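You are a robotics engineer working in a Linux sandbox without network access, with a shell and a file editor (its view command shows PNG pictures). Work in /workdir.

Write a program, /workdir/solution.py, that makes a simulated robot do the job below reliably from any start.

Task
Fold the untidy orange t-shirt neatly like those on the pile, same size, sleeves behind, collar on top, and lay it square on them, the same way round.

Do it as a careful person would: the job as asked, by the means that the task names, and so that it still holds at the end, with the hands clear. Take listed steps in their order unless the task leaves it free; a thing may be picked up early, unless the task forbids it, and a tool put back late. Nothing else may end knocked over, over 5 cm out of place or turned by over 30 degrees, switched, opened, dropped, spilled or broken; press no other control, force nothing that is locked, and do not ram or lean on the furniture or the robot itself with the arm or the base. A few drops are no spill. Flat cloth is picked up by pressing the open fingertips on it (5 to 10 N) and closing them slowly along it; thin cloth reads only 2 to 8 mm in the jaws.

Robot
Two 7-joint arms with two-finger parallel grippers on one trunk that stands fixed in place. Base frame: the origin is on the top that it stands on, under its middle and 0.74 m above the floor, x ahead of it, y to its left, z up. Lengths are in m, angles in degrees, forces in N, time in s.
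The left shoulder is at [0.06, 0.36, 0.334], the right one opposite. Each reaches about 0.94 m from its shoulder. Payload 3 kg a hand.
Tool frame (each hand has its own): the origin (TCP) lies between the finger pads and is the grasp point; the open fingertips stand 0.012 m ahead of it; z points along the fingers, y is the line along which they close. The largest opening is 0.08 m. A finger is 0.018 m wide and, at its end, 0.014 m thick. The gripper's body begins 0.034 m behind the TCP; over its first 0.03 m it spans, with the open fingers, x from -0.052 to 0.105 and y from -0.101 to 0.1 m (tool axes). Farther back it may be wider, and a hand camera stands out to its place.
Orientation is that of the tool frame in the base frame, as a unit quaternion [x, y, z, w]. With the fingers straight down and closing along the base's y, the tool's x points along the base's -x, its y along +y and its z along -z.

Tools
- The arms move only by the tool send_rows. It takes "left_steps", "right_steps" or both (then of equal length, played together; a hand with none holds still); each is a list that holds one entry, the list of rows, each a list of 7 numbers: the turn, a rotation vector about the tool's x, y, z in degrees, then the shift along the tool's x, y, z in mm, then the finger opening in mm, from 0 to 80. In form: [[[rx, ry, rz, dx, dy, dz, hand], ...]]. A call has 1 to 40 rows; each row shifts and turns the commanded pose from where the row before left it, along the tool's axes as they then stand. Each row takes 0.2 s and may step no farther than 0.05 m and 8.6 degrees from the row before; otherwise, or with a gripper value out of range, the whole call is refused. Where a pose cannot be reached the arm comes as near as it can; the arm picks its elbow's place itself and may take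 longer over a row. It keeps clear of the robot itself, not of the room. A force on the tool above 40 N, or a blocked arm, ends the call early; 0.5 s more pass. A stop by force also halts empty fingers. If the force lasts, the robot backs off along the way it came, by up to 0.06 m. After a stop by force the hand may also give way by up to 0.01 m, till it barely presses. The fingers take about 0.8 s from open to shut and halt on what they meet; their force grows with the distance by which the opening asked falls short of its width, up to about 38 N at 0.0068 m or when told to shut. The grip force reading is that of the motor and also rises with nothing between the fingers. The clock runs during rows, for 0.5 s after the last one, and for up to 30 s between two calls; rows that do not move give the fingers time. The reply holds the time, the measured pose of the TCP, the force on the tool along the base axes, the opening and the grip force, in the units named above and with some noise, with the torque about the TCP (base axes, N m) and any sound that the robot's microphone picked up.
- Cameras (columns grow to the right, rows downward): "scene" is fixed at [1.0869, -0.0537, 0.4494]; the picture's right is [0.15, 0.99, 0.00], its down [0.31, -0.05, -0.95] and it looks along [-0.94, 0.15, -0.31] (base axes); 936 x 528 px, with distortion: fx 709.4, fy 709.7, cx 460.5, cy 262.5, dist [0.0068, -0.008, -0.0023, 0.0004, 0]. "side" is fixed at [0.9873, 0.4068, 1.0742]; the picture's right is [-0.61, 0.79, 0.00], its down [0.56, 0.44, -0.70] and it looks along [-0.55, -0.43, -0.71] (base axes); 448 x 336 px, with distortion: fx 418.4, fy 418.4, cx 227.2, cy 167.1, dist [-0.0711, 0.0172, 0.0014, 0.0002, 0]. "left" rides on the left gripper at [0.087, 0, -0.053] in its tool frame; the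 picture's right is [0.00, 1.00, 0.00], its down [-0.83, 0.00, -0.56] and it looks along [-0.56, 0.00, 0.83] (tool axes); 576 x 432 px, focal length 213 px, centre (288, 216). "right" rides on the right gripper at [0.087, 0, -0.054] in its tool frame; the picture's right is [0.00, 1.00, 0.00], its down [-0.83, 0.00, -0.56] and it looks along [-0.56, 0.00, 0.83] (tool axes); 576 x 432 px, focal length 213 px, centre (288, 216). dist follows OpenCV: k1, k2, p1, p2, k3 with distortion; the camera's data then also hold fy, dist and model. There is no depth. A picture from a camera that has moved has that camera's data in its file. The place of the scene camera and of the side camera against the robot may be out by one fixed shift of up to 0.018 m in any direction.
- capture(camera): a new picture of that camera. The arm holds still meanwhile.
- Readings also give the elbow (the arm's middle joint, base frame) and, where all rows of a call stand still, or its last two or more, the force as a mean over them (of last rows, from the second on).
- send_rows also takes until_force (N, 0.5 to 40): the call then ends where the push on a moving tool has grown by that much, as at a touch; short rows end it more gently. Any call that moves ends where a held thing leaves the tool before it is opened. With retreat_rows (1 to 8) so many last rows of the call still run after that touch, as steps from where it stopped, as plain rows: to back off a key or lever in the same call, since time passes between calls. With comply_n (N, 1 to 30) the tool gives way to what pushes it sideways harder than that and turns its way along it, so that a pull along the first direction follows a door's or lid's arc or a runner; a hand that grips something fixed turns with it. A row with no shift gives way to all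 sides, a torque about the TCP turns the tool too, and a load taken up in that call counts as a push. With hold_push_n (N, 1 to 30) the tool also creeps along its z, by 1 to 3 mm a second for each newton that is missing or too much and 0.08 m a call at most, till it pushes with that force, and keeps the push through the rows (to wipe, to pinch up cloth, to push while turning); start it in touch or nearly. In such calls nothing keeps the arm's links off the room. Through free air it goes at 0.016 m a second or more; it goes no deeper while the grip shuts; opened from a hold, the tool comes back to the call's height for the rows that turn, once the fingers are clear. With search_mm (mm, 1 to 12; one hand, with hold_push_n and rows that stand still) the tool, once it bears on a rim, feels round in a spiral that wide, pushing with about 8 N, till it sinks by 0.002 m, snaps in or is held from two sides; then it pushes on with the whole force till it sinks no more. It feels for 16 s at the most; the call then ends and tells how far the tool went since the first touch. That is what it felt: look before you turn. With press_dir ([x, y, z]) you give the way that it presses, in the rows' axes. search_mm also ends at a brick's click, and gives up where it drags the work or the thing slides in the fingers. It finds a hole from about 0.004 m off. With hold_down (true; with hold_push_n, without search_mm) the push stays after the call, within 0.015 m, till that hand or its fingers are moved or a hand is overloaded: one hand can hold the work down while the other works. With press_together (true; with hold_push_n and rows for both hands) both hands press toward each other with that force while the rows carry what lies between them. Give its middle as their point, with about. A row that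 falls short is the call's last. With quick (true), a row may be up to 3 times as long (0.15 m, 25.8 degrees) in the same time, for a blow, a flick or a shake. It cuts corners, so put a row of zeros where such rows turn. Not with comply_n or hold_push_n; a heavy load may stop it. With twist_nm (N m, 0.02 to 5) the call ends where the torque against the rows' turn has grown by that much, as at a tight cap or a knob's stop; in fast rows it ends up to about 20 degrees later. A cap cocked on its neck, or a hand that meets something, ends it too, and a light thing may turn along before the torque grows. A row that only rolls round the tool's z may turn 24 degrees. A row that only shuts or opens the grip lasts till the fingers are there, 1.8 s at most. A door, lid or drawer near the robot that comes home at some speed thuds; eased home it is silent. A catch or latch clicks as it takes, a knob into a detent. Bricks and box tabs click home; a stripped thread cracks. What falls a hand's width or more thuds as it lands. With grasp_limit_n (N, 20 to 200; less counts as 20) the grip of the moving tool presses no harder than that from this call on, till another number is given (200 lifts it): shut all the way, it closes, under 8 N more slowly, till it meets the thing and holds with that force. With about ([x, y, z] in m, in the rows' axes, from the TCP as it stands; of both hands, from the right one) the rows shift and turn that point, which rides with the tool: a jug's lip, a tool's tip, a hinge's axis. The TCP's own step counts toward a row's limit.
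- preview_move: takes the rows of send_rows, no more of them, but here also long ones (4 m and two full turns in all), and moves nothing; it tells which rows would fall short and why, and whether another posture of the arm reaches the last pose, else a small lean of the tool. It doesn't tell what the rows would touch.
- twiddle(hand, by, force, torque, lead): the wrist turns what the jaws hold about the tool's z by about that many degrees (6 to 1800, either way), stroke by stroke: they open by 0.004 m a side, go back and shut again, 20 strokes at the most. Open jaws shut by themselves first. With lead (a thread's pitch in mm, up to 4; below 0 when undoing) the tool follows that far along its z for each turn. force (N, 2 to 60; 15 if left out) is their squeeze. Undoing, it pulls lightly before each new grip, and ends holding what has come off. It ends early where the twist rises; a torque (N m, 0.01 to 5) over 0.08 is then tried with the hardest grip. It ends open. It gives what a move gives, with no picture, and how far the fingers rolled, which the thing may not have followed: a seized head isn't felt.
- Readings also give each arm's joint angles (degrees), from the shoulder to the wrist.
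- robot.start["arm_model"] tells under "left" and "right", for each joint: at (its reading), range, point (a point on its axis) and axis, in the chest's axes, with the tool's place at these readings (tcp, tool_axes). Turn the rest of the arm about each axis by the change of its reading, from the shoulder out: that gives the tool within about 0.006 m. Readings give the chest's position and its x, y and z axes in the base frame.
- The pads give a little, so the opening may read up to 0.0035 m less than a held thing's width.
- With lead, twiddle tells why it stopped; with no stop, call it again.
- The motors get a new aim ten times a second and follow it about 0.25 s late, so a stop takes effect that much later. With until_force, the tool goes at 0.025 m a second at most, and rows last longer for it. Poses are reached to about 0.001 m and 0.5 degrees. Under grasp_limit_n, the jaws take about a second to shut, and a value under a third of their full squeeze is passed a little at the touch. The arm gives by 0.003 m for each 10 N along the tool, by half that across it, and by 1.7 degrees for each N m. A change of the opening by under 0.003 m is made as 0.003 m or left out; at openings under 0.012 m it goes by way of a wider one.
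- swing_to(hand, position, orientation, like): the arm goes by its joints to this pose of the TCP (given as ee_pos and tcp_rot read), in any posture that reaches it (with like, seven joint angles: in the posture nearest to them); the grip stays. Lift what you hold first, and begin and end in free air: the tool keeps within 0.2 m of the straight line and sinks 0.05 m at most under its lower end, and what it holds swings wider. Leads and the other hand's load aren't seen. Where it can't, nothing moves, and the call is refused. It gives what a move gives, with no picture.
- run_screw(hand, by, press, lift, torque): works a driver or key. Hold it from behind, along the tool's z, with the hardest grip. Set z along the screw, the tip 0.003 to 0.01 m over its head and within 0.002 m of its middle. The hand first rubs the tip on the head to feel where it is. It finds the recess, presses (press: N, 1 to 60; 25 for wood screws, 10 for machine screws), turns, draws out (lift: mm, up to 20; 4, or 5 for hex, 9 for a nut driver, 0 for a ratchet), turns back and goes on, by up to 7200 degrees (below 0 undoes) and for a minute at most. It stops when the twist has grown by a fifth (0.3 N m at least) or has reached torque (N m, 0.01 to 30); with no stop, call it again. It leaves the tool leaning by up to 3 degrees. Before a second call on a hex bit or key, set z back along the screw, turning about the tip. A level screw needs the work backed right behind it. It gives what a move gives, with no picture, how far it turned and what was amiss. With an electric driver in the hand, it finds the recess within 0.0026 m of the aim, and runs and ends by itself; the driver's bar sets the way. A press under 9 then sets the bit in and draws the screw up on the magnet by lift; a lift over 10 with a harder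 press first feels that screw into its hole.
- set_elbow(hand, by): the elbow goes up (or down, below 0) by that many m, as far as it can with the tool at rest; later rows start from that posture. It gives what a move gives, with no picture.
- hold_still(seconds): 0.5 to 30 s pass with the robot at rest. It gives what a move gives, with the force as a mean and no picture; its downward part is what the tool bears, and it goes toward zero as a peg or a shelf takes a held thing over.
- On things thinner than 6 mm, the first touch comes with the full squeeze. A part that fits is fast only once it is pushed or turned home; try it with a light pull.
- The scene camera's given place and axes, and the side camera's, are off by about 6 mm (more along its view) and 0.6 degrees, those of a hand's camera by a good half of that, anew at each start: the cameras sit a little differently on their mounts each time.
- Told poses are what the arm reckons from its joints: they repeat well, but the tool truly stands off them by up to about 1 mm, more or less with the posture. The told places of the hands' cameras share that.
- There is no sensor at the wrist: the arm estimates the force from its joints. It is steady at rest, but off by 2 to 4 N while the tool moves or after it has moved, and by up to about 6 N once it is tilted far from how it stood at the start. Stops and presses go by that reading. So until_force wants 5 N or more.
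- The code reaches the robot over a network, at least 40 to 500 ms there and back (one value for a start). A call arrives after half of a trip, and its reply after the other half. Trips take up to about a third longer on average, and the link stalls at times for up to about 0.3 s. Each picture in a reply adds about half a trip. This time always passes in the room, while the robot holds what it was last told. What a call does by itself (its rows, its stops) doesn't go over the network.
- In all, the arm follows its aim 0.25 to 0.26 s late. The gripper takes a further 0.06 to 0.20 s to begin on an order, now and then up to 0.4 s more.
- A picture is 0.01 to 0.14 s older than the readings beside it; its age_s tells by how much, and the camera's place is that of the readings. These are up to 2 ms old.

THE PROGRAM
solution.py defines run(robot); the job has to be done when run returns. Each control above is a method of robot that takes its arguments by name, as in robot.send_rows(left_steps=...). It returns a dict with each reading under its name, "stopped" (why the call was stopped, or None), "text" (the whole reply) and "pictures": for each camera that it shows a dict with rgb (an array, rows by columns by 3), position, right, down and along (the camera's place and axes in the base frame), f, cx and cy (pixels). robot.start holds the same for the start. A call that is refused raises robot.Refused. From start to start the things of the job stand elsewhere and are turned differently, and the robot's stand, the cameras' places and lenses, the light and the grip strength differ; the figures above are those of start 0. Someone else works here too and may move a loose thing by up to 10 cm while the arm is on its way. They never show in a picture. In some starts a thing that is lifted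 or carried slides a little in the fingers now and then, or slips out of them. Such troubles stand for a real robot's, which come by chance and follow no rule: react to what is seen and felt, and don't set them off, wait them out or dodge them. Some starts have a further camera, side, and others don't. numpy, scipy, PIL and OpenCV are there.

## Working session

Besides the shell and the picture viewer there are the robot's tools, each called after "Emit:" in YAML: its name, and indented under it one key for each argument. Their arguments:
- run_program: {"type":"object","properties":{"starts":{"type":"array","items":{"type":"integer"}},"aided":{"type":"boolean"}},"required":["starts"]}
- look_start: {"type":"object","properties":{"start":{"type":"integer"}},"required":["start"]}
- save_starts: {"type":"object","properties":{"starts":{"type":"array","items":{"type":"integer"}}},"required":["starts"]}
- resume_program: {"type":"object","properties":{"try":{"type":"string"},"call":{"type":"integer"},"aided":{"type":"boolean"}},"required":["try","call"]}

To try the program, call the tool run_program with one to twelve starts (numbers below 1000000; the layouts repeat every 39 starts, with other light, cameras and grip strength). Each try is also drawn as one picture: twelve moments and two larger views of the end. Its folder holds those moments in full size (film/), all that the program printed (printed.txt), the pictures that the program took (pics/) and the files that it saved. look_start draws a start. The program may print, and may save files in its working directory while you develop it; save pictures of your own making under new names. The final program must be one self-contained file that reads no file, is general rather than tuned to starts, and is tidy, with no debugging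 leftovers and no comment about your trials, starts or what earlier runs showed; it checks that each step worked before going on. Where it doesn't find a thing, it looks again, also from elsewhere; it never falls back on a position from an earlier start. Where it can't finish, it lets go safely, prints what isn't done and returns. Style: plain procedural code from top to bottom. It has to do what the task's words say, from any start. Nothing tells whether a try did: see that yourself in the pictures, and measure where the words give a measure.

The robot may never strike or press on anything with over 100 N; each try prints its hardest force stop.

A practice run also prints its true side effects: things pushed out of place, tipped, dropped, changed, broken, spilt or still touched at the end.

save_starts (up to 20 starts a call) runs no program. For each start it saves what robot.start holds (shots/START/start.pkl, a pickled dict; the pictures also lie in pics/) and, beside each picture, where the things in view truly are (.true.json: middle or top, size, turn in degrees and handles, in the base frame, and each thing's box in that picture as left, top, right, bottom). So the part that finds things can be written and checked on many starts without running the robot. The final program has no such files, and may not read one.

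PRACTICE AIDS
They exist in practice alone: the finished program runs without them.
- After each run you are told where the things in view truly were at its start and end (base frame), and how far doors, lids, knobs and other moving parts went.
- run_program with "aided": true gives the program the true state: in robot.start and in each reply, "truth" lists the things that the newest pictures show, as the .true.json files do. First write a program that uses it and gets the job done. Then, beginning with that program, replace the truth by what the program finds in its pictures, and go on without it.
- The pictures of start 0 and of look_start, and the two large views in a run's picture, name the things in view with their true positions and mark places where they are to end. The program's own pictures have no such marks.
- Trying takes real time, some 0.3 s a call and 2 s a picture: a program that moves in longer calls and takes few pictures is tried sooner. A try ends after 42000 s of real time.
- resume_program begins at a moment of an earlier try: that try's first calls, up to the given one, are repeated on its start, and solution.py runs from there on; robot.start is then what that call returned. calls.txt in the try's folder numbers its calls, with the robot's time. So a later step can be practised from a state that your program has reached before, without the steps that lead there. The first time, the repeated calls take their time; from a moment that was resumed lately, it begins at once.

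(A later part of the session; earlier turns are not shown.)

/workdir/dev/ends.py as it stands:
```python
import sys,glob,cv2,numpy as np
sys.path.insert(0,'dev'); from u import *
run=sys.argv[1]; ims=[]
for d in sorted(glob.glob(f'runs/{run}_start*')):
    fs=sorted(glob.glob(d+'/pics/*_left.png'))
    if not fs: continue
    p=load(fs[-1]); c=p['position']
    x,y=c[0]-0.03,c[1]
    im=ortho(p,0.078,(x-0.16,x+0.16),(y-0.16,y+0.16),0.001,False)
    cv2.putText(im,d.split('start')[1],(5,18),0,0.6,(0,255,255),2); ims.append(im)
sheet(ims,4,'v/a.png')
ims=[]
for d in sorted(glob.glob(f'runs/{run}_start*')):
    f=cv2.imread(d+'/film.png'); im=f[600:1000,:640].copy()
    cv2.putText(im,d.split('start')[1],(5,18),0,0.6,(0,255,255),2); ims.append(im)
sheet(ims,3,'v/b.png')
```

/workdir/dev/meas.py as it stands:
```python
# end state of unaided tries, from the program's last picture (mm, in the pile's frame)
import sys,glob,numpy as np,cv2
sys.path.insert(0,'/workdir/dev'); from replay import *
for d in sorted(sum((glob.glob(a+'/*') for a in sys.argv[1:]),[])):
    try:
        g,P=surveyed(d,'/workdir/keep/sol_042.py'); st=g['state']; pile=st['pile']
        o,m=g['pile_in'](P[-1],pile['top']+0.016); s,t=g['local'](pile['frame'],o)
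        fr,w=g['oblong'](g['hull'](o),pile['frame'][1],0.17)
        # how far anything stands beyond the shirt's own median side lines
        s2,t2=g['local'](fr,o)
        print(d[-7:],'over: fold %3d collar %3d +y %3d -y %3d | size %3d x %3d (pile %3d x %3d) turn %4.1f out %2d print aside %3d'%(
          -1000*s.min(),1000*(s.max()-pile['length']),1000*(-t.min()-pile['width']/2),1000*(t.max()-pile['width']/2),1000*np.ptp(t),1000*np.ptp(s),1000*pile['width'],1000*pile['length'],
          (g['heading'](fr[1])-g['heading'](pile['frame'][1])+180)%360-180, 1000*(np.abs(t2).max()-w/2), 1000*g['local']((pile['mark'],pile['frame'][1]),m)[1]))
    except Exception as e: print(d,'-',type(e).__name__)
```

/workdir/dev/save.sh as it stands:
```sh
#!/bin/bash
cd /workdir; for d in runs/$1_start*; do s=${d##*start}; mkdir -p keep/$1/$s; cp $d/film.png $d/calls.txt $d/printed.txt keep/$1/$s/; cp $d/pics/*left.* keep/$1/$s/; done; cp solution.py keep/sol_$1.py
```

```bash
cd /workdir; cmp solution.py keep/sol_045.py && echo same; dev/save.sh 046; python3 dev/ends.py 046; python3 dev/meas.py keep/046
```

```text
same
046/180 over: fold   9 collar   4 +y   5 -y   3 | size 186 x 228 (pile 177 x 214) turn -1.0 out  5 print aside  -4
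046/181 over: fold   6 collar  11 +y   6 -y   4 | size 189 x 233 (pile 178 x 215) turn  3.2 out  5 print aside  -1
046/182 over: fold   5 collar  14 +y   9 -y   3 | size 190 x 233 (pile 177 x 214) turn  2.8 out  7 print aside  -4
046/183 over: fold   7 collar  10 +y   2 -y   3 | size 183 x 232 (pile 177 x 214) turn  0.5 out  0 print aside  -4
046/184 over: fold   4 collar  11 +y   8 -y   4 | size 191 x 231 (pile 178 x 216) turn  4.5 out 11 print aside  -3
046/185 over: fold   5 collar   9 +y   6 -y   3 | size 187 x 229 (pile 177 x 213) turn -2.2 out  2 print aside  -3
046/186 over: fold   7 collar  12 +y   8 -y  10 | size 199 x 237 (pile 180 x 217) turn  2.8 out  6 print aside -10
046/187 over: fold   9 collar  10 +y   6 -y   9 | size 192 x 233 (pile 176 x 213) turn -0.5 out  9 print aside  -3
046/188 over: fold   8 collar   5 +y   6 -y   7 | size 192 x 228 (pile 178 x 214) turn -0.5 out  6 print aside  -9
046/189 over: fold   3 collar  12 +y   8 -y  10 | size 196 x 231 (pile 177 x 215) turn -2.2 out  7 print aside   2
046/190 over: fold   3 collar  11 +y  12 -y  -1 | size 189 x 230 (pile 178 x 216) turn -0.5 out  5 print aside  -4
046/191 over: fold   5 collar  13 +y   6 -y   7 | size 193 x 234 (pile 178 x 215) turn -2.0 out  2 print aside   2
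```

View /workdir/v/a.png

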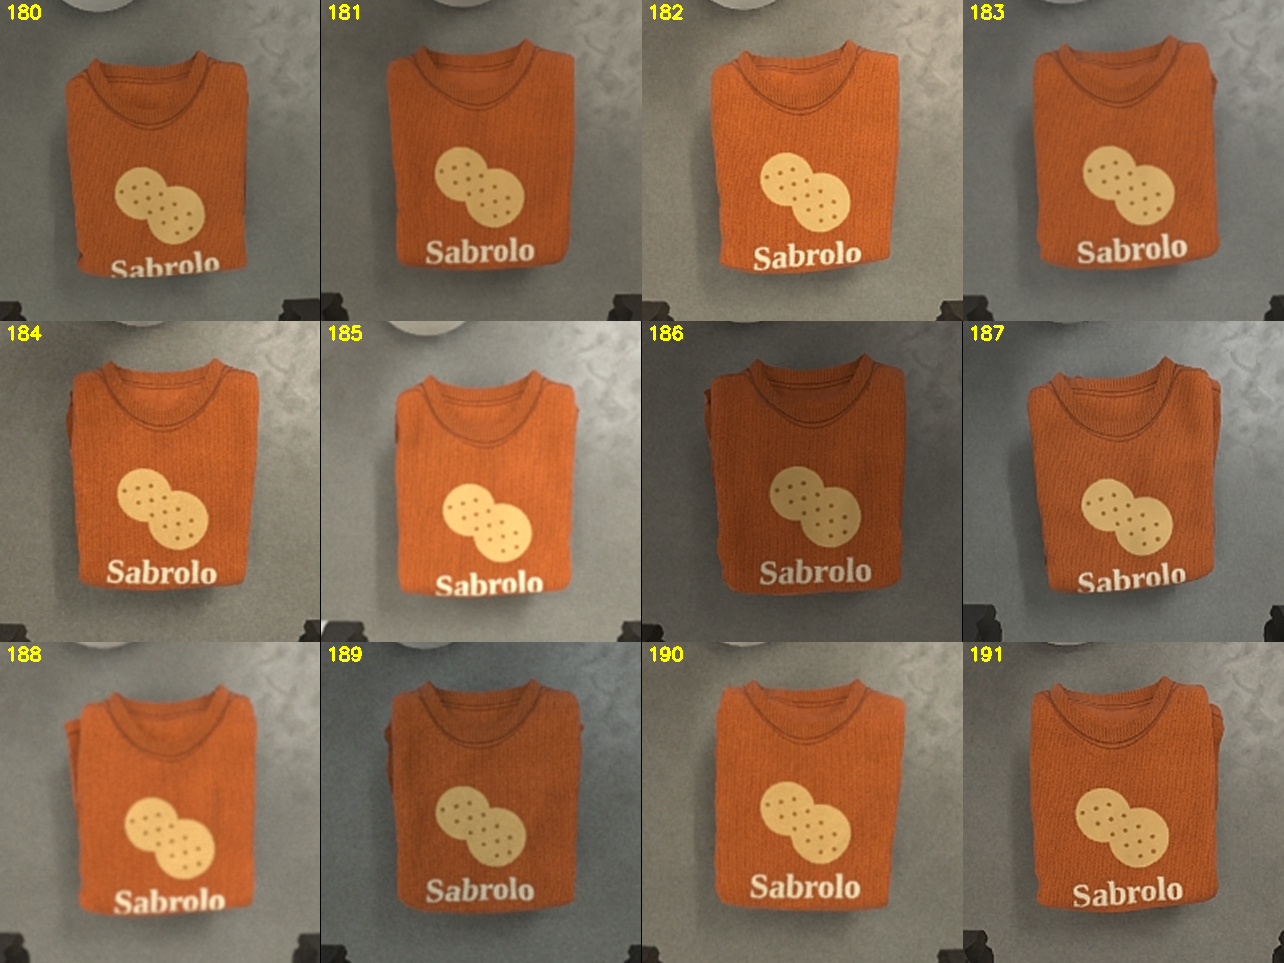

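Emit:
run_program:
  starts: [156,157,158,159,160,161,162,163,164,165,166,167]

```text
start 156: the program ran to its end; ended at 210 s after 103 calls; force stops 0; side effects: none; picture: runs/047_start156/film.png
truly, at the start (base frame, m): orange t-shirt middle [0.304, -0.005, 0.006], its own corners (two of the hem, then the upper outer ends) [[0.279, -0.062, 0.013], [0.243, 0.258, 0.013], [0.282, -0.024, 0.017], [0.384, -0.023, 0.021]], the middle of its top edge [0.242, -0.182, 0.002], 60% lying open; folded orange t-shirt middle [0.323, 0.432, 0.052], turned 90.0 degrees; folded orange t-shirt middle [0.31, 0.433, 0.031], turned 91.0 degrees; folded orange t-shirt middle [0.319, 0.43, 0.01], turned 89.0 degrees
truly, at the end (base frame, m): orange t-shirt middle [0.333, 0.435, 0.073], its own corners (two of the hem, then the upper outer ends) [[0.23, 0.396, 0.073], [0.224, 0.475, 0.072], [0.304, 0.384, 0.071], [0.305, 0.488, 0.076]], the middle of its top edge [0.22, 0.435, 0.071], 27% lying open; folded orange t-shirt middle [0.323, 0.432, 0.052], turned 90.0 degrees; folded orange t-shirt middle [0.31, 0.433, 0.031], turned 91.0 degrees; folded orange t-shirt middle [0.319, 0.43, 0.01], turned 89.0 degrees
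The shirt lies folded on the pile.

start 157: the program ran to its end; ended at 226 s after 103 calls; force stops 0; side effects: none; picture: runs/047_start157/film.png
truly, at the start (base frame, m): orange t-shirt middle [0.314, -0.012, 0.006], its own corners (two of the hem, then the upper outer ends) [[0.293, -0.071, 0.013], [0.231, 0.245, 0.013], [0.293, -0.032, 0.017], [0.395, -0.023, 0.021]], the middle of its top edge [0.266, -0.193, 0.002], 60% lying open; folded orange t-shirt middle [0.323, 0.432, 0.052], turned 90.0 degrees; folded orange t-shirt middle [0.31, 0.433, 0.031], turned 91.0 degrees; folded orange t-shirt middle [0.319, 0.43, 0.01], turned 89.0 degrees
truly, at the end (base frame, m): orange t-shirt middle [0.331, 0.432, 0.073], its own corners (two of the hem, then the upper outer ends) [[0.228, 0.393, 0.068], [0.236, 0.457, 0.072], [0.289, 0.398, 0.071], [0.289, 0.48, 0.076]], the middle of its top edge [0.219, 0.414, 0.068], 28% lying open; folded orange t-shirt middle [0.323, 0.432, 0.052], turned 90.0 degrees; folded orange t-shirt middle [0.31, 0.433, 0.031], turned 91.0 degrees; folded orange t-shirt middle [0.319, 0.43, 0.01], turned 89.0 degrees
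The shirt lies folded on the pile.

start 158: the program ran to its end; ended at 224 s after 103 calls; force stops 0; side effects: none; picture: runs/047_start158/film.png
truly, at the start (base frame, m): orange t-shirt middle [0.229, -0.015, 0.006], its own corners (two of the hem, then the upper outer ends) [[0.19, -0.063, 0.013], [0.24, 0.255, 0.013], [0.203, -0.027, 0.017], [0.302, -0.053, 0.021]], the middle of its top edge [0.122, -0.169, 0.002], 60% lying open; folded orange t-shirt middle [0.323, 0.432, 0.052], turned 90.0 degrees; folded orange t-shirt middle [0.31, 0.433, 0.031], turned 91.0 degrees; folded orange t-shirt middle [0.319, 0.43, 0.01], turned 89.0 degrees
truly, at the end (base frame, m): orange t-shirt middle [0.337, 0.438, 0.074], its own corners (two of the hem, then the upper outer ends) [[0.23, 0.393, 0.07], [0.229, 0.487, 0.067], [0.308, 0.387, 0.071], [0.317, 0.499, 0.083]], the middle of its top edge [0.226, 0.441, 0.066], 27% lying open; folded orange t-shirt middle [0.323, 0.432, 0.052], turned 90.0 degrees; folded orange t-shirt middle [0.31, 0.433, 0.031], turned 91.0 degrees; folded orange t-shirt middle [0.319, 0.43, 0.01], turned 89.0 degrees
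The shirt lies folded on the pile.

start 159: the program ran to its end; ended at 242 s after 103 calls; force stops 0; side effects: none; picture: runs/047_start159/film.png
truly, at the start (base frame, m): orange t-shirt middle [0.251, -0.003, 0.006], its own corners (two of the hem, then the upper outer ends) [[0.229, -0.061, 0.013], [0.176, 0.256, 0.013], [0.23, -0.023, 0.017], [0.333, -0.016, 0.021]], the middle of its top edge [0.199, -0.183, 0.002], 60% lying open; folded orange t-shirt middle [0.323, 0.432, 0.052], turned 90.0 degrees; folded orange t-shirt middle [0.31, 0.433, 0.031], turned 91.0 degrees; folded orange t-shirt middle [0.319, 0.43, 0.01], turned 89.0 degrees
truly, at the end (base frame, m): orange t-shirt middle [0.339, 0.437, 0.073], its own corners (two of the hem, then the upper outer ends) [[0.228, 0.388, 0.068], [0.24, 0.474, 0.069], [0.314, 0.378, 0.072], [0.323, 0.487, 0.075]], the middle of its top edge [0.23, 0.426, 0.076], 27% lying open; folded orange t-shirt middle [0.323, 0.432, 0.052], turned 90.0 degrees; folded orange t-shirt middle [0.31, 0.433, 0.031], turned 91.0 degrees; folded orange t-shirt middle [0.319, 0.43, 0.01], turned 89.0 degrees
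The shirt lies folded on the pile.

start 160: the program ran to its end; ended at 240 s after 103 calls; force stops 0; side effects: none; picture: runs/047_start160/film.png
truly, at the start (base frame, m): orange t-shirt middle [0.321, -0.04, 0.006], its own corners (two of the hem, then the upper outer ends) [[0.3, -0.099, 0.013], [0.237, 0.217, 0.013], [0.3, -0.061, 0.017], [0.402, -0.051, 0.021]], the middle of its top edge [0.274, -0.222, 0.002], 60% lying open; folded orange t-shirt middle [0.323, 0.432, 0.052], turned 90.0 degrees; folded orange t-shirt middle [0.31, 0.433, 0.031], turned 91.0 degrees; folded orange t-shirt middle [0.319, 0.43, 0.01], turned 89.0 degrees
truly, at the end (base frame, m): orange t-shirt middle [0.325, 0.432, 0.074], its own corners (two of the hem, then the upper outer ends) [[0.226, 0.378, 0.069], [0.224, 0.484, 0.073], [0.279, 0.377, 0.072], [0.29, 0.49, 0.076]], the middle of its top edge [0.212, 0.425, 0.064], 27% lying open; folded orange t-shirt middle [0.323, 0.432, 0.052], turned 90.0 degrees; folded orange t-shirt middle [0.31, 0.433, 0.031], turned 91.0 degrees; folded orange t-shirt middle [0.319, 0.43, 0.01], turned 89.0 degrees
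The shirt lies folded on the pile.

start 161: the program ran to its end; ended at 188 s after 103 calls; force stops 0; side effects: none; picture: runs/047_start161/film.png
truly, at the start (base frame, m): orange t-shirt middle [0.233, -0.03, 0.006], its own corners (two of the hem, then the upper outer ends) [[0.212, -0.088, 0.013], [0.155, 0.228, 0.013], [0.213, -0.05, 0.017], [0.315, -0.042, 0.021]], the middle of its top edge [0.183, -0.211, 0.002], 60% lying open; folded orange t-shirt middle [0.323, 0.382, 0.052], turned 90.0 degrees; folded orange t-shirt middle [0.31, 0.383, 0.031], turned 91.0 degrees; folded orange t-shirt middle [0.319, 0.38, 0.01], turned 89.0 degrees
truly, at the end (base frame, m): orange t-shirt middle [0.325, 0.385, 0.073], its own corners (two of the hem, then the upper outer ends) [[0.225, 0.33, 0.07], [0.231, 0.421, 0.067], [0.288, 0.33, 0.071], [0.295, 0.438, 0.075]], the middle of its top edge [0.206, 0.38, 0.063], 28% lying open; folded orange t-shirt middle [0.323, 0.382, 0.052], turned 90.0 degrees; folded orange t-shirt middle [0.31, 0.383, 0.031], turned 91.0 degrees; folded orange t-shirt middle [0.319, 0.38, 0.01], turned 89.0 degrees
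The shirt lies folded on the pile.

start 162: the program ran to its end; ended at 212 s after 103 calls; force stops 0; side effects: none; picture: runs/047_start162/film.png
truly, at the start (base frame, m): orange t-shirt middle [0.241, -0.038, 0.006], its own corners (two of the hem, then the upper outer ends) [[0.219, -0.096, 0.013], [0.166, 0.221, 0.013], [0.22, -0.058, 0.017], [0.323, -0.051, 0.021]], the middle of its top edge [0.189, -0.218, 0.002], 60% lying open; folded orange t-shirt middle [0.323, 0.432, 0.052], turned 90.0 degrees; folded orange t-shirt middle [0.31, 0.433, 0.031], turned 91.0 degrees; folded orange t-shirt middle [0.319, 0.43, 0.01], turned 89.0 degrees
truly, at the end (base frame, m): orange t-shirt middle [0.333, 0.433, 0.074], its own corners (two of the hem, then the upper outer ends) [[0.227, 0.397, 0.068], [0.22, 0.483, 0.069], [0.315, 0.377, 0.071], [0.311, 0.482, 0.075]], the middle of its top edge [0.222, 0.43, 0.066], 26% lying open; folded orange t-shirt middle [0.323, 0.432, 0.052], turned 90.0 degrees; folded orange t-shirt middle [0.31, 0.433, 0.031], turned 91.0 degrees; folded orange t-shirt middle [0.319, 0.43, 0.01], turned 89.0 degrees
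The shirt lies folded on the pile.

start 163: the program ran to its end; ended at 205 s after 103 calls; force stops 0; side effects: none; picture: runs/047_start163/film.png
truly, at the start (base frame, m): orange t-shirt middle [0.247, -0.004, 0.006], its own corners (two of the hem, then the upper outer ends) [[0.211, -0.054, 0.013], [0.243, 0.266, 0.013], [0.222, -0.017, 0.017], [0.322, -0.038, 0.021]], the middle of its top edge [0.149, -0.163, 0.002], 60% lying open; folded orange t-shirt middle [0.323, 0.432, 0.052], turned 90.0 degrees; folded orange t-shirt middle [0.31, 0.433, 0.031], turned 91.0 degrees; folded orange t-shirt middle [0.319, 0.43, 0.01], turned 89.0 degrees
truly, at the end (base frame, m): orange t-shirt middle [0.333, 0.432, 0.073], its own corners (two of the hem, then the upper outer ends) [[0.236, 0.386, 0.07], [0.226, 0.469, 0.069], [0.289, 0.386, 0.071], [0.311, 0.482, 0.075]], the middle of its top edge [0.225, 0.419, 0.065], 27% lying open; folded orange t-shirt middle [0.323, 0.432, 0.052], turned 90.0 degrees; folded orange t-shirt middle [0.31, 0.433, 0.031], turned 91.0 degrees; folded orange t-shirt middle [0.319, 0.43, 0.01], turned 89.0 degrees
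The shirt lies folded on the pile.

start 164: the program ran to its end; ended at 237 s after 103 calls; force stops 0; side effects: none; picture: runs/047_start164/film.png
truly, at the start (base frame, m): orange t-shirt middle [0.221, -0.012, 0.006], its own corners (two of the hem, then the upper outer ends) [[0.191, -0.066, 0.013], [0.183, 0.255, 0.013], [0.197, -0.028, 0.017], [0.299, -0.036, 0.021]], the middle of its top edge [0.144, -0.183, 0.002], 60% lying open; folded orange t-shirt middle [0.323, 0.432, 0.052], turned 90.0 degrees; folded orange t-shirt middle [0.31, 0.433, 0.031], turned 91.0 degrees; folded orange t-shirt middle [0.319, 0.43, 0.01], turned 89.0 degrees
truly, at the end (base frame, m): orange t-shirt middle [0.333, 0.43, 0.073], its own corners (two of the hem, then the upper outer ends) [[0.226, 0.377, 0.071], [0.227, 0.472, 0.074], [0.295, 0.386, 0.072], [0.308, 0.488, 0.075]], the middle of its top edge [0.219, 0.421, 0.068], 28% lying open; folded orange t-shirt middle [0.323, 0.432, 0.052], turned 90.0 degrees; folded orange t-shirt middle [0.31, 0.433, 0.031], turned 91.0 degrees; folded orange t-shirt middle [0.319, 0.43, 0.01], turned 89.0 degrees
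The shirt lies folded on the pile.

start 165: the program ran to its end; ended at 190 s after 104 calls; force stops 0; side effects: none; picture: runs/047_start165/film.png
truly, at the start (base frame, m): orange t-shirt middle [0.247, -0.031, 0.006], its own corners (two of the hem, then the upper outer ends) [[0.241, -0.093, 0.013], [0.103, 0.198, 0.013], [0.232, -0.055, 0.017], [0.328, -0.021, 0.021]], the middle of its top edge [0.245, -0.218, 0.002], 60% lying open; folded orange t-shirt middle [0.323, 0.432, 0.052], turned 90.0 degrees; folded orange t-shirt middle [0.31, 0.433, 0.031], turned 91.0 degrees; folded orange t-shirt middle [0.319, 0.43, 0.01], turned 89.0 degrees
truly, at the end (base frame, m): orange t-shirt middle [0.333, 0.432, 0.074], its own corners (two of the hem, then the upper outer ends) [[0.237, 0.39, 0.071], [0.24, 0.462, 0.068], [0.3, 0.381, 0.071], [0.304, 0.468, 0.079]], the middle of its top edge [0.217, 0.422, 0.064], 27% lying open; folded orange t-shirt middle [0.323, 0.432, 0.052], turned 90.0 degrees; folded orange t-shirt middle [0.31, 0.433, 0.031], turned 91.0 degrees; folded orange t-shirt middle [0.319, 0.43, 0.01], turned 89.0 degrees
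The shirt lies folded on the pile.

start 166: the program ran to its end; ended at 216 s after 103 calls; force stops 0; side effects: none; picture: runs/047_start166/film.png
truly, at the start (base frame, m): orange t-shirt middle [0.331, -0.025, 0.006], its own corners (two of the hem, then the upper outer ends) [[0.305, -0.082, 0.013], [0.272, 0.238, 0.013], [0.309, -0.043, 0.017], [0.411, -0.043, 0.021]], the middle of its top edge [0.268, -0.201, 0.002], 60% lying open; folded orange t-shirt middle [0.323, 0.432, 0.052], turned 90.0 degrees; folded orange t-shirt middle [0.31, 0.433, 0.031], turned 91.0 degrees; folded orange t-shirt middle [0.319, 0.43, 0.01], turned 89.0 degrees
truly, at the end (base frame, m): orange t-shirt middle [0.332, 0.436, 0.073], its own corners (two of the hem, then the upper outer ends) [[0.222, 0.391, 0.068], [0.226, 0.482, 0.071], [0.292, 0.385, 0.072], [0.312, 0.495, 0.076]], the middle of its top edge [0.221, 0.427, 0.07], 27% lying open; folded orange t-shirt middle [0.323, 0.432, 0.052], turned 90.0 degrees; folded orange t-shirt middle [0.31, 0.433, 0.031], turned 91.0 degrees; folded orange t-shirt middle [0.319, 0.43, 0.01], turned 89.0 degrees
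The shirt lies folded on the pile.

start 167: the program ran to its end; ended at 202 s after 104 calls; force stops 0; side effects: none; picture: runs/047_start167/film.png
truly, at the start (base frame, m): orange t-shirt middle [0.312, -0.024, 0.006], its own corners (two of the hem, then the upper outer ends) [[0.28, -0.078, 0.013], [0.28, 0.244, 0.013], [0.288, -0.04, 0.017], [0.39, -0.051, 0.021]], the middle of its top edge [0.23, -0.193, 0.002], 60% lying open; folded orange t-shirt middle [0.323, 0.432, 0.052], turned 90.0 degrees; folded orange t-shirt middle [0.31, 0.433, 0.031], turned 91.0 degrees; folded orange t-shirt middle [0.319, 0.43, 0.01], turned 89.0 degrees
truly, at the end (base frame, m): orange t-shirt middle [0.338, 0.434, 0.073], its own corners (two of the hem, then the upper outer ends) [[0.233, 0.38, 0.071], [0.225, 0.469, 0.073], [0.312, 0.38, 0.071], [0.323, 0.49, 0.076]], the middle of its top edge [0.225, 0.431, 0.072], 27% lying open; folded orange t-shirt middle [0.323, 0.432, 0.052], turned 90.0 degrees; folded orange t-shirt middle [0.31, 0.433, 0.031], turned 91.0 degrees; folded orange t-shirt middle [0.319, 0.43, 0.01], turned 89.0 degrees
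The shirt lies folded on the pile.
```

```bash
cd /workdir; dev/save.sh 047; python3 dev/ends.py 047; python3 dev/meas.py keep/047
```

```text
047/156 over: fold   3 collar   6 +y   9 -y   1 | size 186 x 223 (pile 176 x 213) turn  1.0 out  4 print aside  -7
047/157 over: fold   6 collar  11 +y   6 -y  15 | size 200 x 232 (pile 178 x 215) turn -1.8 out  8 print aside   4
047/158 over: fold  10 collar   1 +y  11 -y  -4 | size 185 x 226 (pile 178 x 214) turn -0.3 out  2 print aside  -9
047/159 over: fold   8 collar   4 +y  14 -y   0 | size 192 x 226 (pile 176 x 213) turn  0.2 out  7 print aside  -6
047/160 over: fold   1 collar  15 +y   5 -y   4 | size 187 x 230 (pile 177 x 213) turn -2.8 out  8 print aside  -1
047/161 over: fold   1 collar  16 +y   6 -y  -1 | size 184 x 235 (pile 178 x 217) turn -1.8 out  4 print aside  -6
047/162 over: fold   3 collar   6 +y   5 -y   0 | size 183 x 222 (pile 177 x 212) turn -2.2 out  5 print aside  -1
047/163 over: fold   9 collar   5 +y   5 -y   5 | size 189 x 229 (pile 179 x 215) turn -1.0 out  3 print aside   1
047/164 over: fold   5 collar  13 +y   3 -y  15 | size 197 x 232 (pile 178 x 214) turn  4.0 out  5 print aside   3
047/165 over: fold   9 collar  10 +y   1 -y   5 | size 185 x 236 (pile 178 x 216) turn  1.2 out  2 print aside  -1
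047/166 over: fold   3 collar   8 +y   8 -y   1 | size 188 x 227 (pile 178 x 214) turn  1.2 out  5 print aside   0
047/167 over: fold   7 collar   6 +y   4 -y   4 | size 187 x 229 (pile 177 x 214) turn  1.2 out  1 print aside  -6
```

View /workdir/v/a.png

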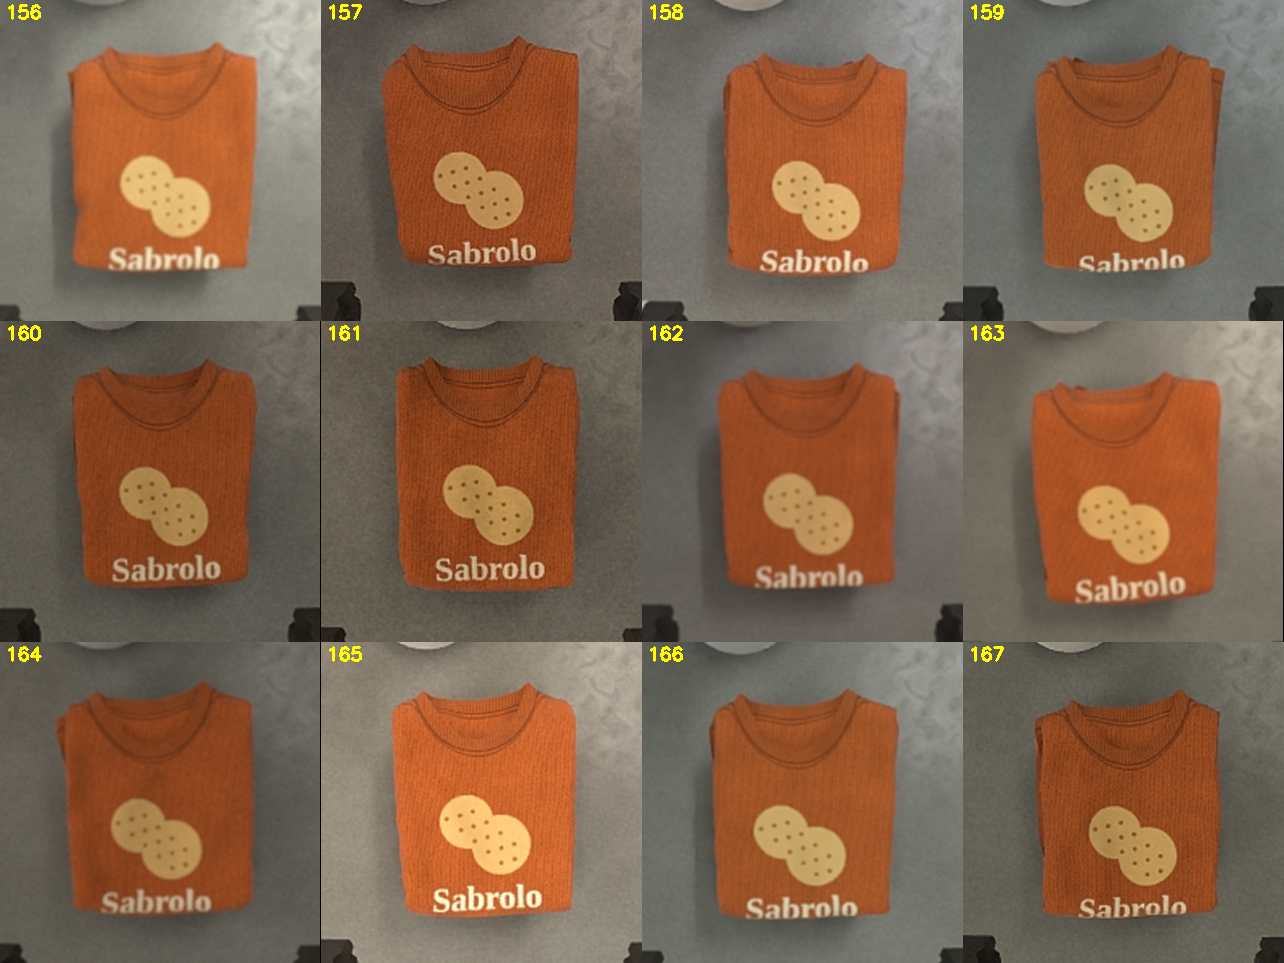

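Emit:
run_program:
  starts: [192,193,194,211,213,216,217,225,250,252,255,294]

```text
start 192: the program ran to its end; ended at 187 s after 103 calls; force stops 0; side effects: none; picture: runs/048_start192/film.png
truly, at the start (base frame, m): orange t-shirt middle [0.286, -0.033, 0.006], its own corners (two of the hem, then the upper outer ends) [[0.275, -0.094, 0.013], [0.164, 0.209, 0.013], [0.269, -0.056, 0.017], [0.368, -0.031, 0.021]], the middle of its top edge [0.267, -0.219, 0.002], 60% lying open; folded orange t-shirt middle [0.323, 0.432, 0.052], turned 90.0 degrees; folded orange t-shirt middle [0.31, 0.433, 0.031], turned 91.0 degrees; folded orange t-shirt middle [0.319, 0.43, 0.01], turned 89.0 degrees
truly, at the end (base frame, m): orange t-shirt middle [0.335, 0.432, 0.073], its own corners (two of the hem, then the upper outer ends) [[0.231, 0.384, 0.071], [0.23, 0.458, 0.071], [0.293, 0.379, 0.072], [0.319, 0.494, 0.076]], the middle of its top edge [0.222, 0.425, 0.069], 27% lying open; folded orange t-shirt middle [0.323, 0.432, 0.052], turned 90.0 degrees; folded orange t-shirt middle [0.31, 0.433, 0.031], turned 91.0 degrees; folded orange t-shirt middle [0.319, 0.43, 0.01], turned 89.0 degrees
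The shirt lies folded on the pile.

start 193: the program ran to its end; ended at 192 s after 103 calls; force stops 0; side effects: none; picture: runs/048_start193/film.png
truly, at the start (base frame, m): orange t-shirt middle [0.311, 0.019, 0.006], its own corners (two of the hem, then the upper outer ends) [[0.29, -0.04, 0.013], [0.232, 0.277, 0.013], [0.291, -0.001, 0.017], [0.393, 0.007, 0.021]], the middle of its top edge [0.262, -0.162, 0.002], 61% lying open; folded orange t-shirt middle [0.323, 0.432, 0.052], turned 90.0 degrees; folded orange t-shirt middle [0.31, 0.433, 0.031], turned 91.0 degrees; folded orange t-shirt middle [0.319, 0.43, 0.01], turned 89.0 degrees
truly, at the end (base frame, m): orange t-shirt middle [0.33, 0.433, 0.073], its own corners (two of the hem, then the upper outer ends) [[0.235, 0.374, 0.072], [0.233, 0.463, 0.073], [0.279, 0.386, 0.071], [0.299, 0.48, 0.075]], the middle of its top edge [0.214, 0.431, 0.064], 28% lying open; folded orange t-shirt middle [0.323, 0.432, 0.052], turned 90.0 degrees; folded orange t-shirt middle [0.31, 0.433, 0.031], turned 91.0 degrees; folded orange t-shirt middle [0.319, 0.43, 0.01], turned 89.0 degrees
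The shirt lies folded on the pile.

start 194: the program ran to its end; ended at 188 s after 104 calls; force stops 0; side effects: none; picture: runs/048_start194/film.png
truly, at the start (base frame, m): orange t-shirt middle [0.215, 0.008, 0.006], its own corners (two of the hem, then the upper outer ends) [[0.179, -0.042, 0.013], [0.211, 0.278, 0.013], [0.19, -0.005, 0.017], [0.29, -0.026, 0.021]], the middle of its top edge [0.118, -0.152, 0.002], 60% lying open; folded orange t-shirt middle [0.323, 0.432, 0.052], turned 90.0 degrees; folded orange t-shirt middle [0.31, 0.433, 0.031], turned 91.0 degrees; folded orange t-shirt middle [0.319, 0.43, 0.01], turned 89.0 degrees
truly, at the end (base frame, m): orange t-shirt middle [0.328, 0.43, 0.073], its own corners (two of the hem, then the upper outer ends) [[0.229, 0.377, 0.07], [0.229, 0.458, 0.066], [0.288, 0.375, 0.072], [0.304, 0.486, 0.076]], the middle of its top edge [0.214, 0.421, 0.064], 28% lying open; folded orange t-shirt middle [0.323, 0.432, 0.052], turned 90.0 degrees; folded orange t-shirt middle [0.31, 0.433, 0.031], turned 91.0 degrees; folded orange t-shirt middle [0.319, 0.43, 0.01], turned 89.0 degrees
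The shirt lies folded on the pile.

start 211: the program ran to its end; ended at 211 s after 103 calls; force stops 0; side effects: none; picture: runs/048_start211/film.png
truly, at the start (base frame, m): orange t-shirt middle [0.239, 0.05, 0.006], its own corners (two of the hem, then the upper outer ends) [[0.203, -0.001, 0.013], [0.232, 0.32, 0.013], [0.214, 0.036, 0.017], [0.315, 0.017, 0.021]], the middle of its top edge [0.144, -0.111, 0.002], 60% lying open; folded orange t-shirt middle [0.273, 0.482, 0.052], turned 90.0 degrees; folded orange t-shirt middle [0.26, 0.483, 0.031], turned 91.0 degrees; folded orange t-shirt middle [0.269, 0.48, 0.01], turned 89.0 degrees
truly, at the end (base frame, m): orange t-shirt middle [0.285, 0.485, 0.073], its own corners (two of the hem, then the upper outer ends) [[0.195, 0.45, 0.07], [0.184, 0.539, 0.072], [0.238, 0.441, 0.072], [0.245, 0.516, 0.075]], the middle of its top edge [0.169, 0.485, 0.064], 29% lying open; folded orange t-shirt middle [0.273, 0.482, 0.052], turned 90.0 degrees; folded orange t-shirt middle [0.26, 0.483, 0.031], turned 91.0 degrees; folded orange t-shirt middle [0.269, 0.48, 0.01], turned 89.0 degrees
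The shirt lies folded on the pile.

start 213: the program ran to its end; ended at 205 s after 103 calls; force stops 0; side effects: none; picture: runs/048_start213/film.png
truly, at the start (base frame, m): orange t-shirt middle [0.305, -0.117, 0.006], its own corners (two of the hem, then the upper outer ends) [[0.292, -0.178, 0.013], [0.187, 0.126, 0.013], [0.287, -0.14, 0.017], [0.387, -0.117, 0.021]], the middle of its top edge [0.283, -0.303, 0.002], 60% lying open; folded orange t-shirt middle [0.323, 0.332, 0.052], turned 90.0 degrees; folded orange t-shirt middle [0.31, 0.333, 0.031], turned 91.0 degrees; folded orange t-shirt middle [0.319, 0.33, 0.01], turned 89.0 degrees
truly, at the end (base frame, m): orange t-shirt middle [0.327, 0.336, 0.073], its own corners (two of the hem, then the upper outer ends) [[0.233, 0.286, 0.07], [0.231, 0.374, 0.068], [0.29, 0.286, 0.072], [0.291, 0.387, 0.077]], the middle of its top edge [0.213, 0.331, 0.064], 28% lying open; folded orange t-shirt middle [0.323, 0.332, 0.052], turned 90.0 degrees; folded orange t-shirt middle [0.31, 0.333, 0.031], turned 91.0 degrees; folded orange t-shirt middle [0.319, 0.33, 0.01], turned 89.0 degrees
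The shirt lies folded on the pile.

start 216: the program ran to its end; ended at 196 s after 105 calls; force stops 0; side effects: none; picture: runs/048_start216/film.png
truly, at the start (base frame, m): orange t-shirt middle [0.225, 0.024, 0.006], its own corners (two of the hem, then the upper outer ends) [[0.222, -0.038, 0.013], [0.073, 0.247, 0.013], [0.211, -0.001, 0.017], [0.306, 0.037, 0.021]], the middle of its top edge [0.231, -0.163, 0.002], 60% lying open; folded orange t-shirt middle [0.273, 0.482, 0.052], turned 90.0 degrees; folded orange t-shirt middle [0.26, 0.483, 0.031], turned 91.0 degrees; folded orange t-shirt middle [0.269, 0.48, 0.01], turned 89.0 degrees
truly, at the end (base frame, m): orange t-shirt middle [0.292, 0.484, 0.073], its own corners (two of the hem, then the upper outer ends) [[0.191, 0.44, 0.069], [0.181, 0.545, 0.07], [0.256, 0.435, 0.071], [0.27, 0.531, 0.076]], the middle of its top edge [0.18, 0.485, 0.068], 27% lying open; folded orange t-shirt middle [0.273, 0.482, 0.052], turned 90.0 degrees; folded orange t-shirt middle [0.26, 0.483, 0.031], turned 91.0 degrees; folded orange t-shirt middle [0.269, 0.48, 0.01], turned 89.0 degrees
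The shirt lies folded on the pile.

start 217: the program ran to its end; ended at 224 s after 103 calls; force stops 0; side effects: none; picture: runs/048_start217/film.png
truly, at the start (base frame, m): orange t-shirt middle [0.275, -0.073, 0.006], its own corners (two of the hem, then the upper outer ends) [[0.265, -0.134, 0.013], [0.148, 0.166, 0.013], [0.258, -0.096, 0.017], [0.357, -0.069, 0.021]], the middle of its top edge [0.261, -0.26, 0.002], 60% lying open; folded orange t-shirt middle [0.323, 0.382, 0.052], turned 90.0 degrees; folded orange t-shirt middle [0.31, 0.383, 0.031], turned 91.0 degrees; folded orange t-shirt middle [0.319, 0.38, 0.01], turned 89.0 degrees
truly, at the end (base frame, m): orange t-shirt middle [0.33, 0.383, 0.074], its own corners (two of the hem, then the upper outer ends) [[0.227, 0.309, 0.069], [0.225, 0.429, 0.068], [0.292, 0.329, 0.072], [0.302, 0.426, 0.075]], the middle of its top edge [0.217, 0.389, 0.064], 27% lying open; folded orange t-shirt middle [0.323, 0.382, 0.052], turned 90.0 degrees; folded orange t-shirt middle [0.31, 0.383, 0.031], turned 91.0 degrees; folded orange t-shirt middle [0.319, 0.38, 0.01], turned 89.0 degrees
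The shirt lies folded on the pile.

start 225: the program ran to its end; ended at 195 s after 103 calls; force stops 0; side effects: none; picture: runs/048_start225/film.png
truly, at the start (base frame, m): orange t-shirt middle [0.326, 0.023, 0.006], its own corners (two of the hem, then the upper outer ends) [[0.301, -0.034, 0.013], [0.265, 0.286, 0.013], [0.304, 0.004, 0.017], [0.406, 0.005, 0.021]], the middle of its top edge [0.264, -0.154, 0.002], 60% lying open; folded orange t-shirt middle [0.323, 0.432, 0.052], turned 90.0 degrees; folded orange t-shirt middle [0.31, 0.433, 0.031], turned 91.0 degrees; folded orange t-shirt middle [0.319, 0.43, 0.01], turned 89.0 degrees
truly, at the end (base frame, m): orange t-shirt middle [0.329, 0.436, 0.073], its own corners (two of the hem, then the upper outer ends) [[0.228, 0.386, 0.069], [0.228, 0.476, 0.066], [0.304, 0.39, 0.071], [0.303, 0.499, 0.075]], the middle of its top edge [0.216, 0.446, 0.064], 28% lying open; folded orange t-shirt middle [0.323, 0.432, 0.052], turned 90.0 degrees; folded orange t-shirt middle [0.31, 0.433, 0.031], turned 91.0 degrees; folded orange t-shirt middle [0.319, 0.43, 0.01], turned 89.0 degrees
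The shirt lies folded on the pile.

start 250: the program ran to its end; ended at 209 s after 103 calls; force stops 0; side effects: none; picture: runs/048_start250/film.png
truly, at the start (base frame, m): orange t-shirt middle [0.239, 0.05, 0.006], its own corners (two of the hem, then the upper outer ends) [[0.203, -0.001, 0.013], [0.232, 0.32, 0.013], [0.214, 0.036, 0.017], [0.315, 0.017, 0.021]], the middle of its top edge [0.144, -0.111, 0.002], 60% lying open; folded orange t-shirt middle [0.273, 0.482, 0.052], turned 90.0 degrees; folded orange t-shirt middle [0.26, 0.483, 0.031], turned 91.0 degrees; folded orange t-shirt middle [0.269, 0.48, 0.01], turned 89.0 degrees
truly, at the end (base frame, m): orange t-shirt middle [0.297, 0.486, 0.074], its own corners (two of the hem, then the upper outer ends) [[0.197, 0.441, 0.07], [0.209, 0.55, 0.064], [0.271, 0.433, 0.071], [0.265, 0.526, 0.082]], the middle of its top edge [0.186, 0.487, 0.072], 27% lying open; folded orange t-shirt middle [0.273, 0.482, 0.052], turned 90.0 degrees; folded orange t-shirt middle [0.26, 0.483, 0.031], turned 91.0 degrees; folded orange t-shirt middle [0.269, 0.48, 0.01], turned 89.0 degrees
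The shirt lies folded on the pile.

start 252: the program ran to its end; ended at 195 s after 104 calls; force stops 0; side effects: none; picture: runs/048_start252/film.png
truly, at the start (base frame, m): orange t-shirt middle [0.305, -0.117, 0.006], its own corners (two of the hem, then the upper outer ends) [[0.292, -0.178, 0.013], [0.187, 0.126, 0.013], [0.287, -0.14, 0.017], [0.387, -0.117, 0.021]], the middle of its top edge [0.283, -0.303, 0.002], 60% lying open; folded orange t-shirt middle [0.323, 0.332, 0.052], turned 90.0 degrees; folded orange t-shirt middle [0.31, 0.333, 0.031], turned 91.0 degrees; folded orange t-shirt middle [0.319, 0.33, 0.01], turned 89.0 degrees
truly, at the end (base frame, m): orange t-shirt middle [0.336, 0.334, 0.073], its own corners (two of the hem, then the upper outer ends) [[0.236, 0.299, 0.071], [0.23, 0.388, 0.067], [0.304, 0.281, 0.071], [0.307, 0.389, 0.077]], the middle of its top edge [0.223, 0.325, 0.066], 28% lying open; folded orange t-shirt middle [0.323, 0.332, 0.052], turned 90.0 degrees; folded orange t-shirt middle [0.31, 0.333, 0.031], turned 91.0 degrees; folded orange t-shirt middle [0.319, 0.33, 0.01], turned 89.0 degrees
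The shirt lies folded on the pile.

start 255: the program ran to its end; ended at 193 s after 105 calls; force stops 0; side effects: none; picture: runs/048_start255/film.png
truly, at the start (base frame, m): orange t-shirt middle [0.225, 0.024, 0.006], its own corners (two of the hem, then the upper outer ends) [[0.222, -0.038, 0.013], [0.073, 0.247, 0.013], [0.211, -0.001, 0.017], [0.306, 0.037, 0.021]], the middle of its top edge [0.231, -0.163, 0.002], 60% lying open; folded orange t-shirt middle [0.273, 0.482, 0.052], turned 90.0 degrees; folded orange t-shirt middle [0.26, 0.483, 0.031], turned 91.0 degrees; folded orange t-shirt middle [0.269, 0.48, 0.01], turned 89.0 degrees
truly, at the end (base frame, m): orange t-shirt middle [0.293, 0.486, 0.073], its own corners (two of the hem, then the upper outer ends) [[0.189, 0.414, 0.067], [0.195, 0.516, 0.073], [0.261, 0.438, 0.071], [0.262, 0.532, 0.077]], the middle of its top edge [0.179, 0.497, 0.067], 29% lying open; folded orange t-shirt middle [0.273, 0.482, 0.052], turned 90.0 degrees; folded orange t-shirt middle [0.26, 0.483, 0.031], turned 91.0 degrees; folded orange t-shirt middle [0.269, 0.48, 0.01], turned 89.0 degrees
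The shirt lies folded on the pile.

start 294: the program ran to its end; ended at 242 s after 126 calls; force stops 0; side effects: none; picture: runs/048_start294/film.png
truly, at the start (base frame, m): orange t-shirt middle [0.225, 0.024, 0.006], its own corners (two of the hem, then the upper outer ends) [[0.222, -0.038, 0.013], [0.073, 0.247, 0.013], [0.211, -0.001, 0.017], [0.306, 0.037, 0.021]], the middle of its top edge [0.231, -0.163, 0.002], 60% lying open; folded orange t-shirt middle [0.273, 0.482, 0.052], turned 90.0 degrees; folded orange t-shirt middle [0.26, 0.483, 0.031], turned 91.0 degrees; folded orange t-shirt middle [0.269, 0.48, 0.01], turned 89.0 degrees
truly, at the end (base frame, m): orange t-shirt middle [0.293, 0.485, 0.073], its own corners (two of the hem, then the upper outer ends) [[0.189, 0.453, 0.076], [0.182, 0.53, 0.069], [0.268, 0.429, 0.071], [0.26, 0.526, 0.076]], the middle of its top edge [0.18, 0.488, 0.072], 27% lying open; folded orange t-shirt middle [0.273, 0.482, 0.052], turned 90.0 degrees; folded orange t-shirt middle [0.26, 0.483, 0.031], turned 91.0 degrees; folded orange t-shirt middle [0.269, 0.48, 0.01], turned 89.0 degrees
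Pinching again: a pose is out of reach
Pinching again: a pose is out of reach
The shirt lies folded on the pile.
```

```bash
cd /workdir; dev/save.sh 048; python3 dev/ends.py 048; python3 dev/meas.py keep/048
```

```text
048/192 over: fold   7 collar   5 +y   3 -y   2 | size 184 x 228 (pile 178 x 214) turn  0.5 out  1 print aside   0
048/193 over: fold   7 collar   8 +y  10 -y   4 | size 194 x 232 (pile 179 x 216) turn  2.0 out  9 print aside  -5
048/194 over: fold   2 collar  12 +y   2 -y   7 | size 187 x 229 (pile 178 x 214) turn  0.5 out  4 print aside  -5
048/211 over: fold  12 collar   4 +y  15 -y   9 | size 207 x 236 (pile 181 x 219) turn  1.8 out 10 print aside  -5
048/213 over: fold   4 collar  13 +y  10 -y   0 | size 190 x 232 (pile 179 x 215) turn  1.8 out  5 print aside  -5
048/216 over: fold  14 collar   0 +y  10 -y   2 | size 191 x 229 (pile 178 x 215) turn -1.5 out  2 print aside  -4
048/217 over: fold   5 collar   9 +y   8 -y  11 | size 198 x 229 (pile 178 x 215) turn -3.5 out 11 print aside  -6
048/225 over: fold   5 collar   9 +y  12 -y   7 | size 199 x 230 (pile 179 x 215) turn  3.0 out  9 print aside  -4
048/250 over: fold  14 collar  -2 +y  12 -y   4 | size 193 x 225 (pile 176 x 213) turn  3.5 out  5 print aside -16
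048/252 over: fold  12 collar   6 +y   8 -y   8 | size 197 x 235 (pile 179 x 216) turn -0.5 out  9 print aside  -4
048/255 over: fold  18 collar  -3 +y  13 -y  12 | size 207 x 232 (pile 180 x 217) turn -0.5 out  9 print aside -11
048/294 over: fold  11 collar  -1 +y  13 -y   1 | size 191 x 222 (pile 176 x 213) turn -4.0 out  2 print aside  -6
```

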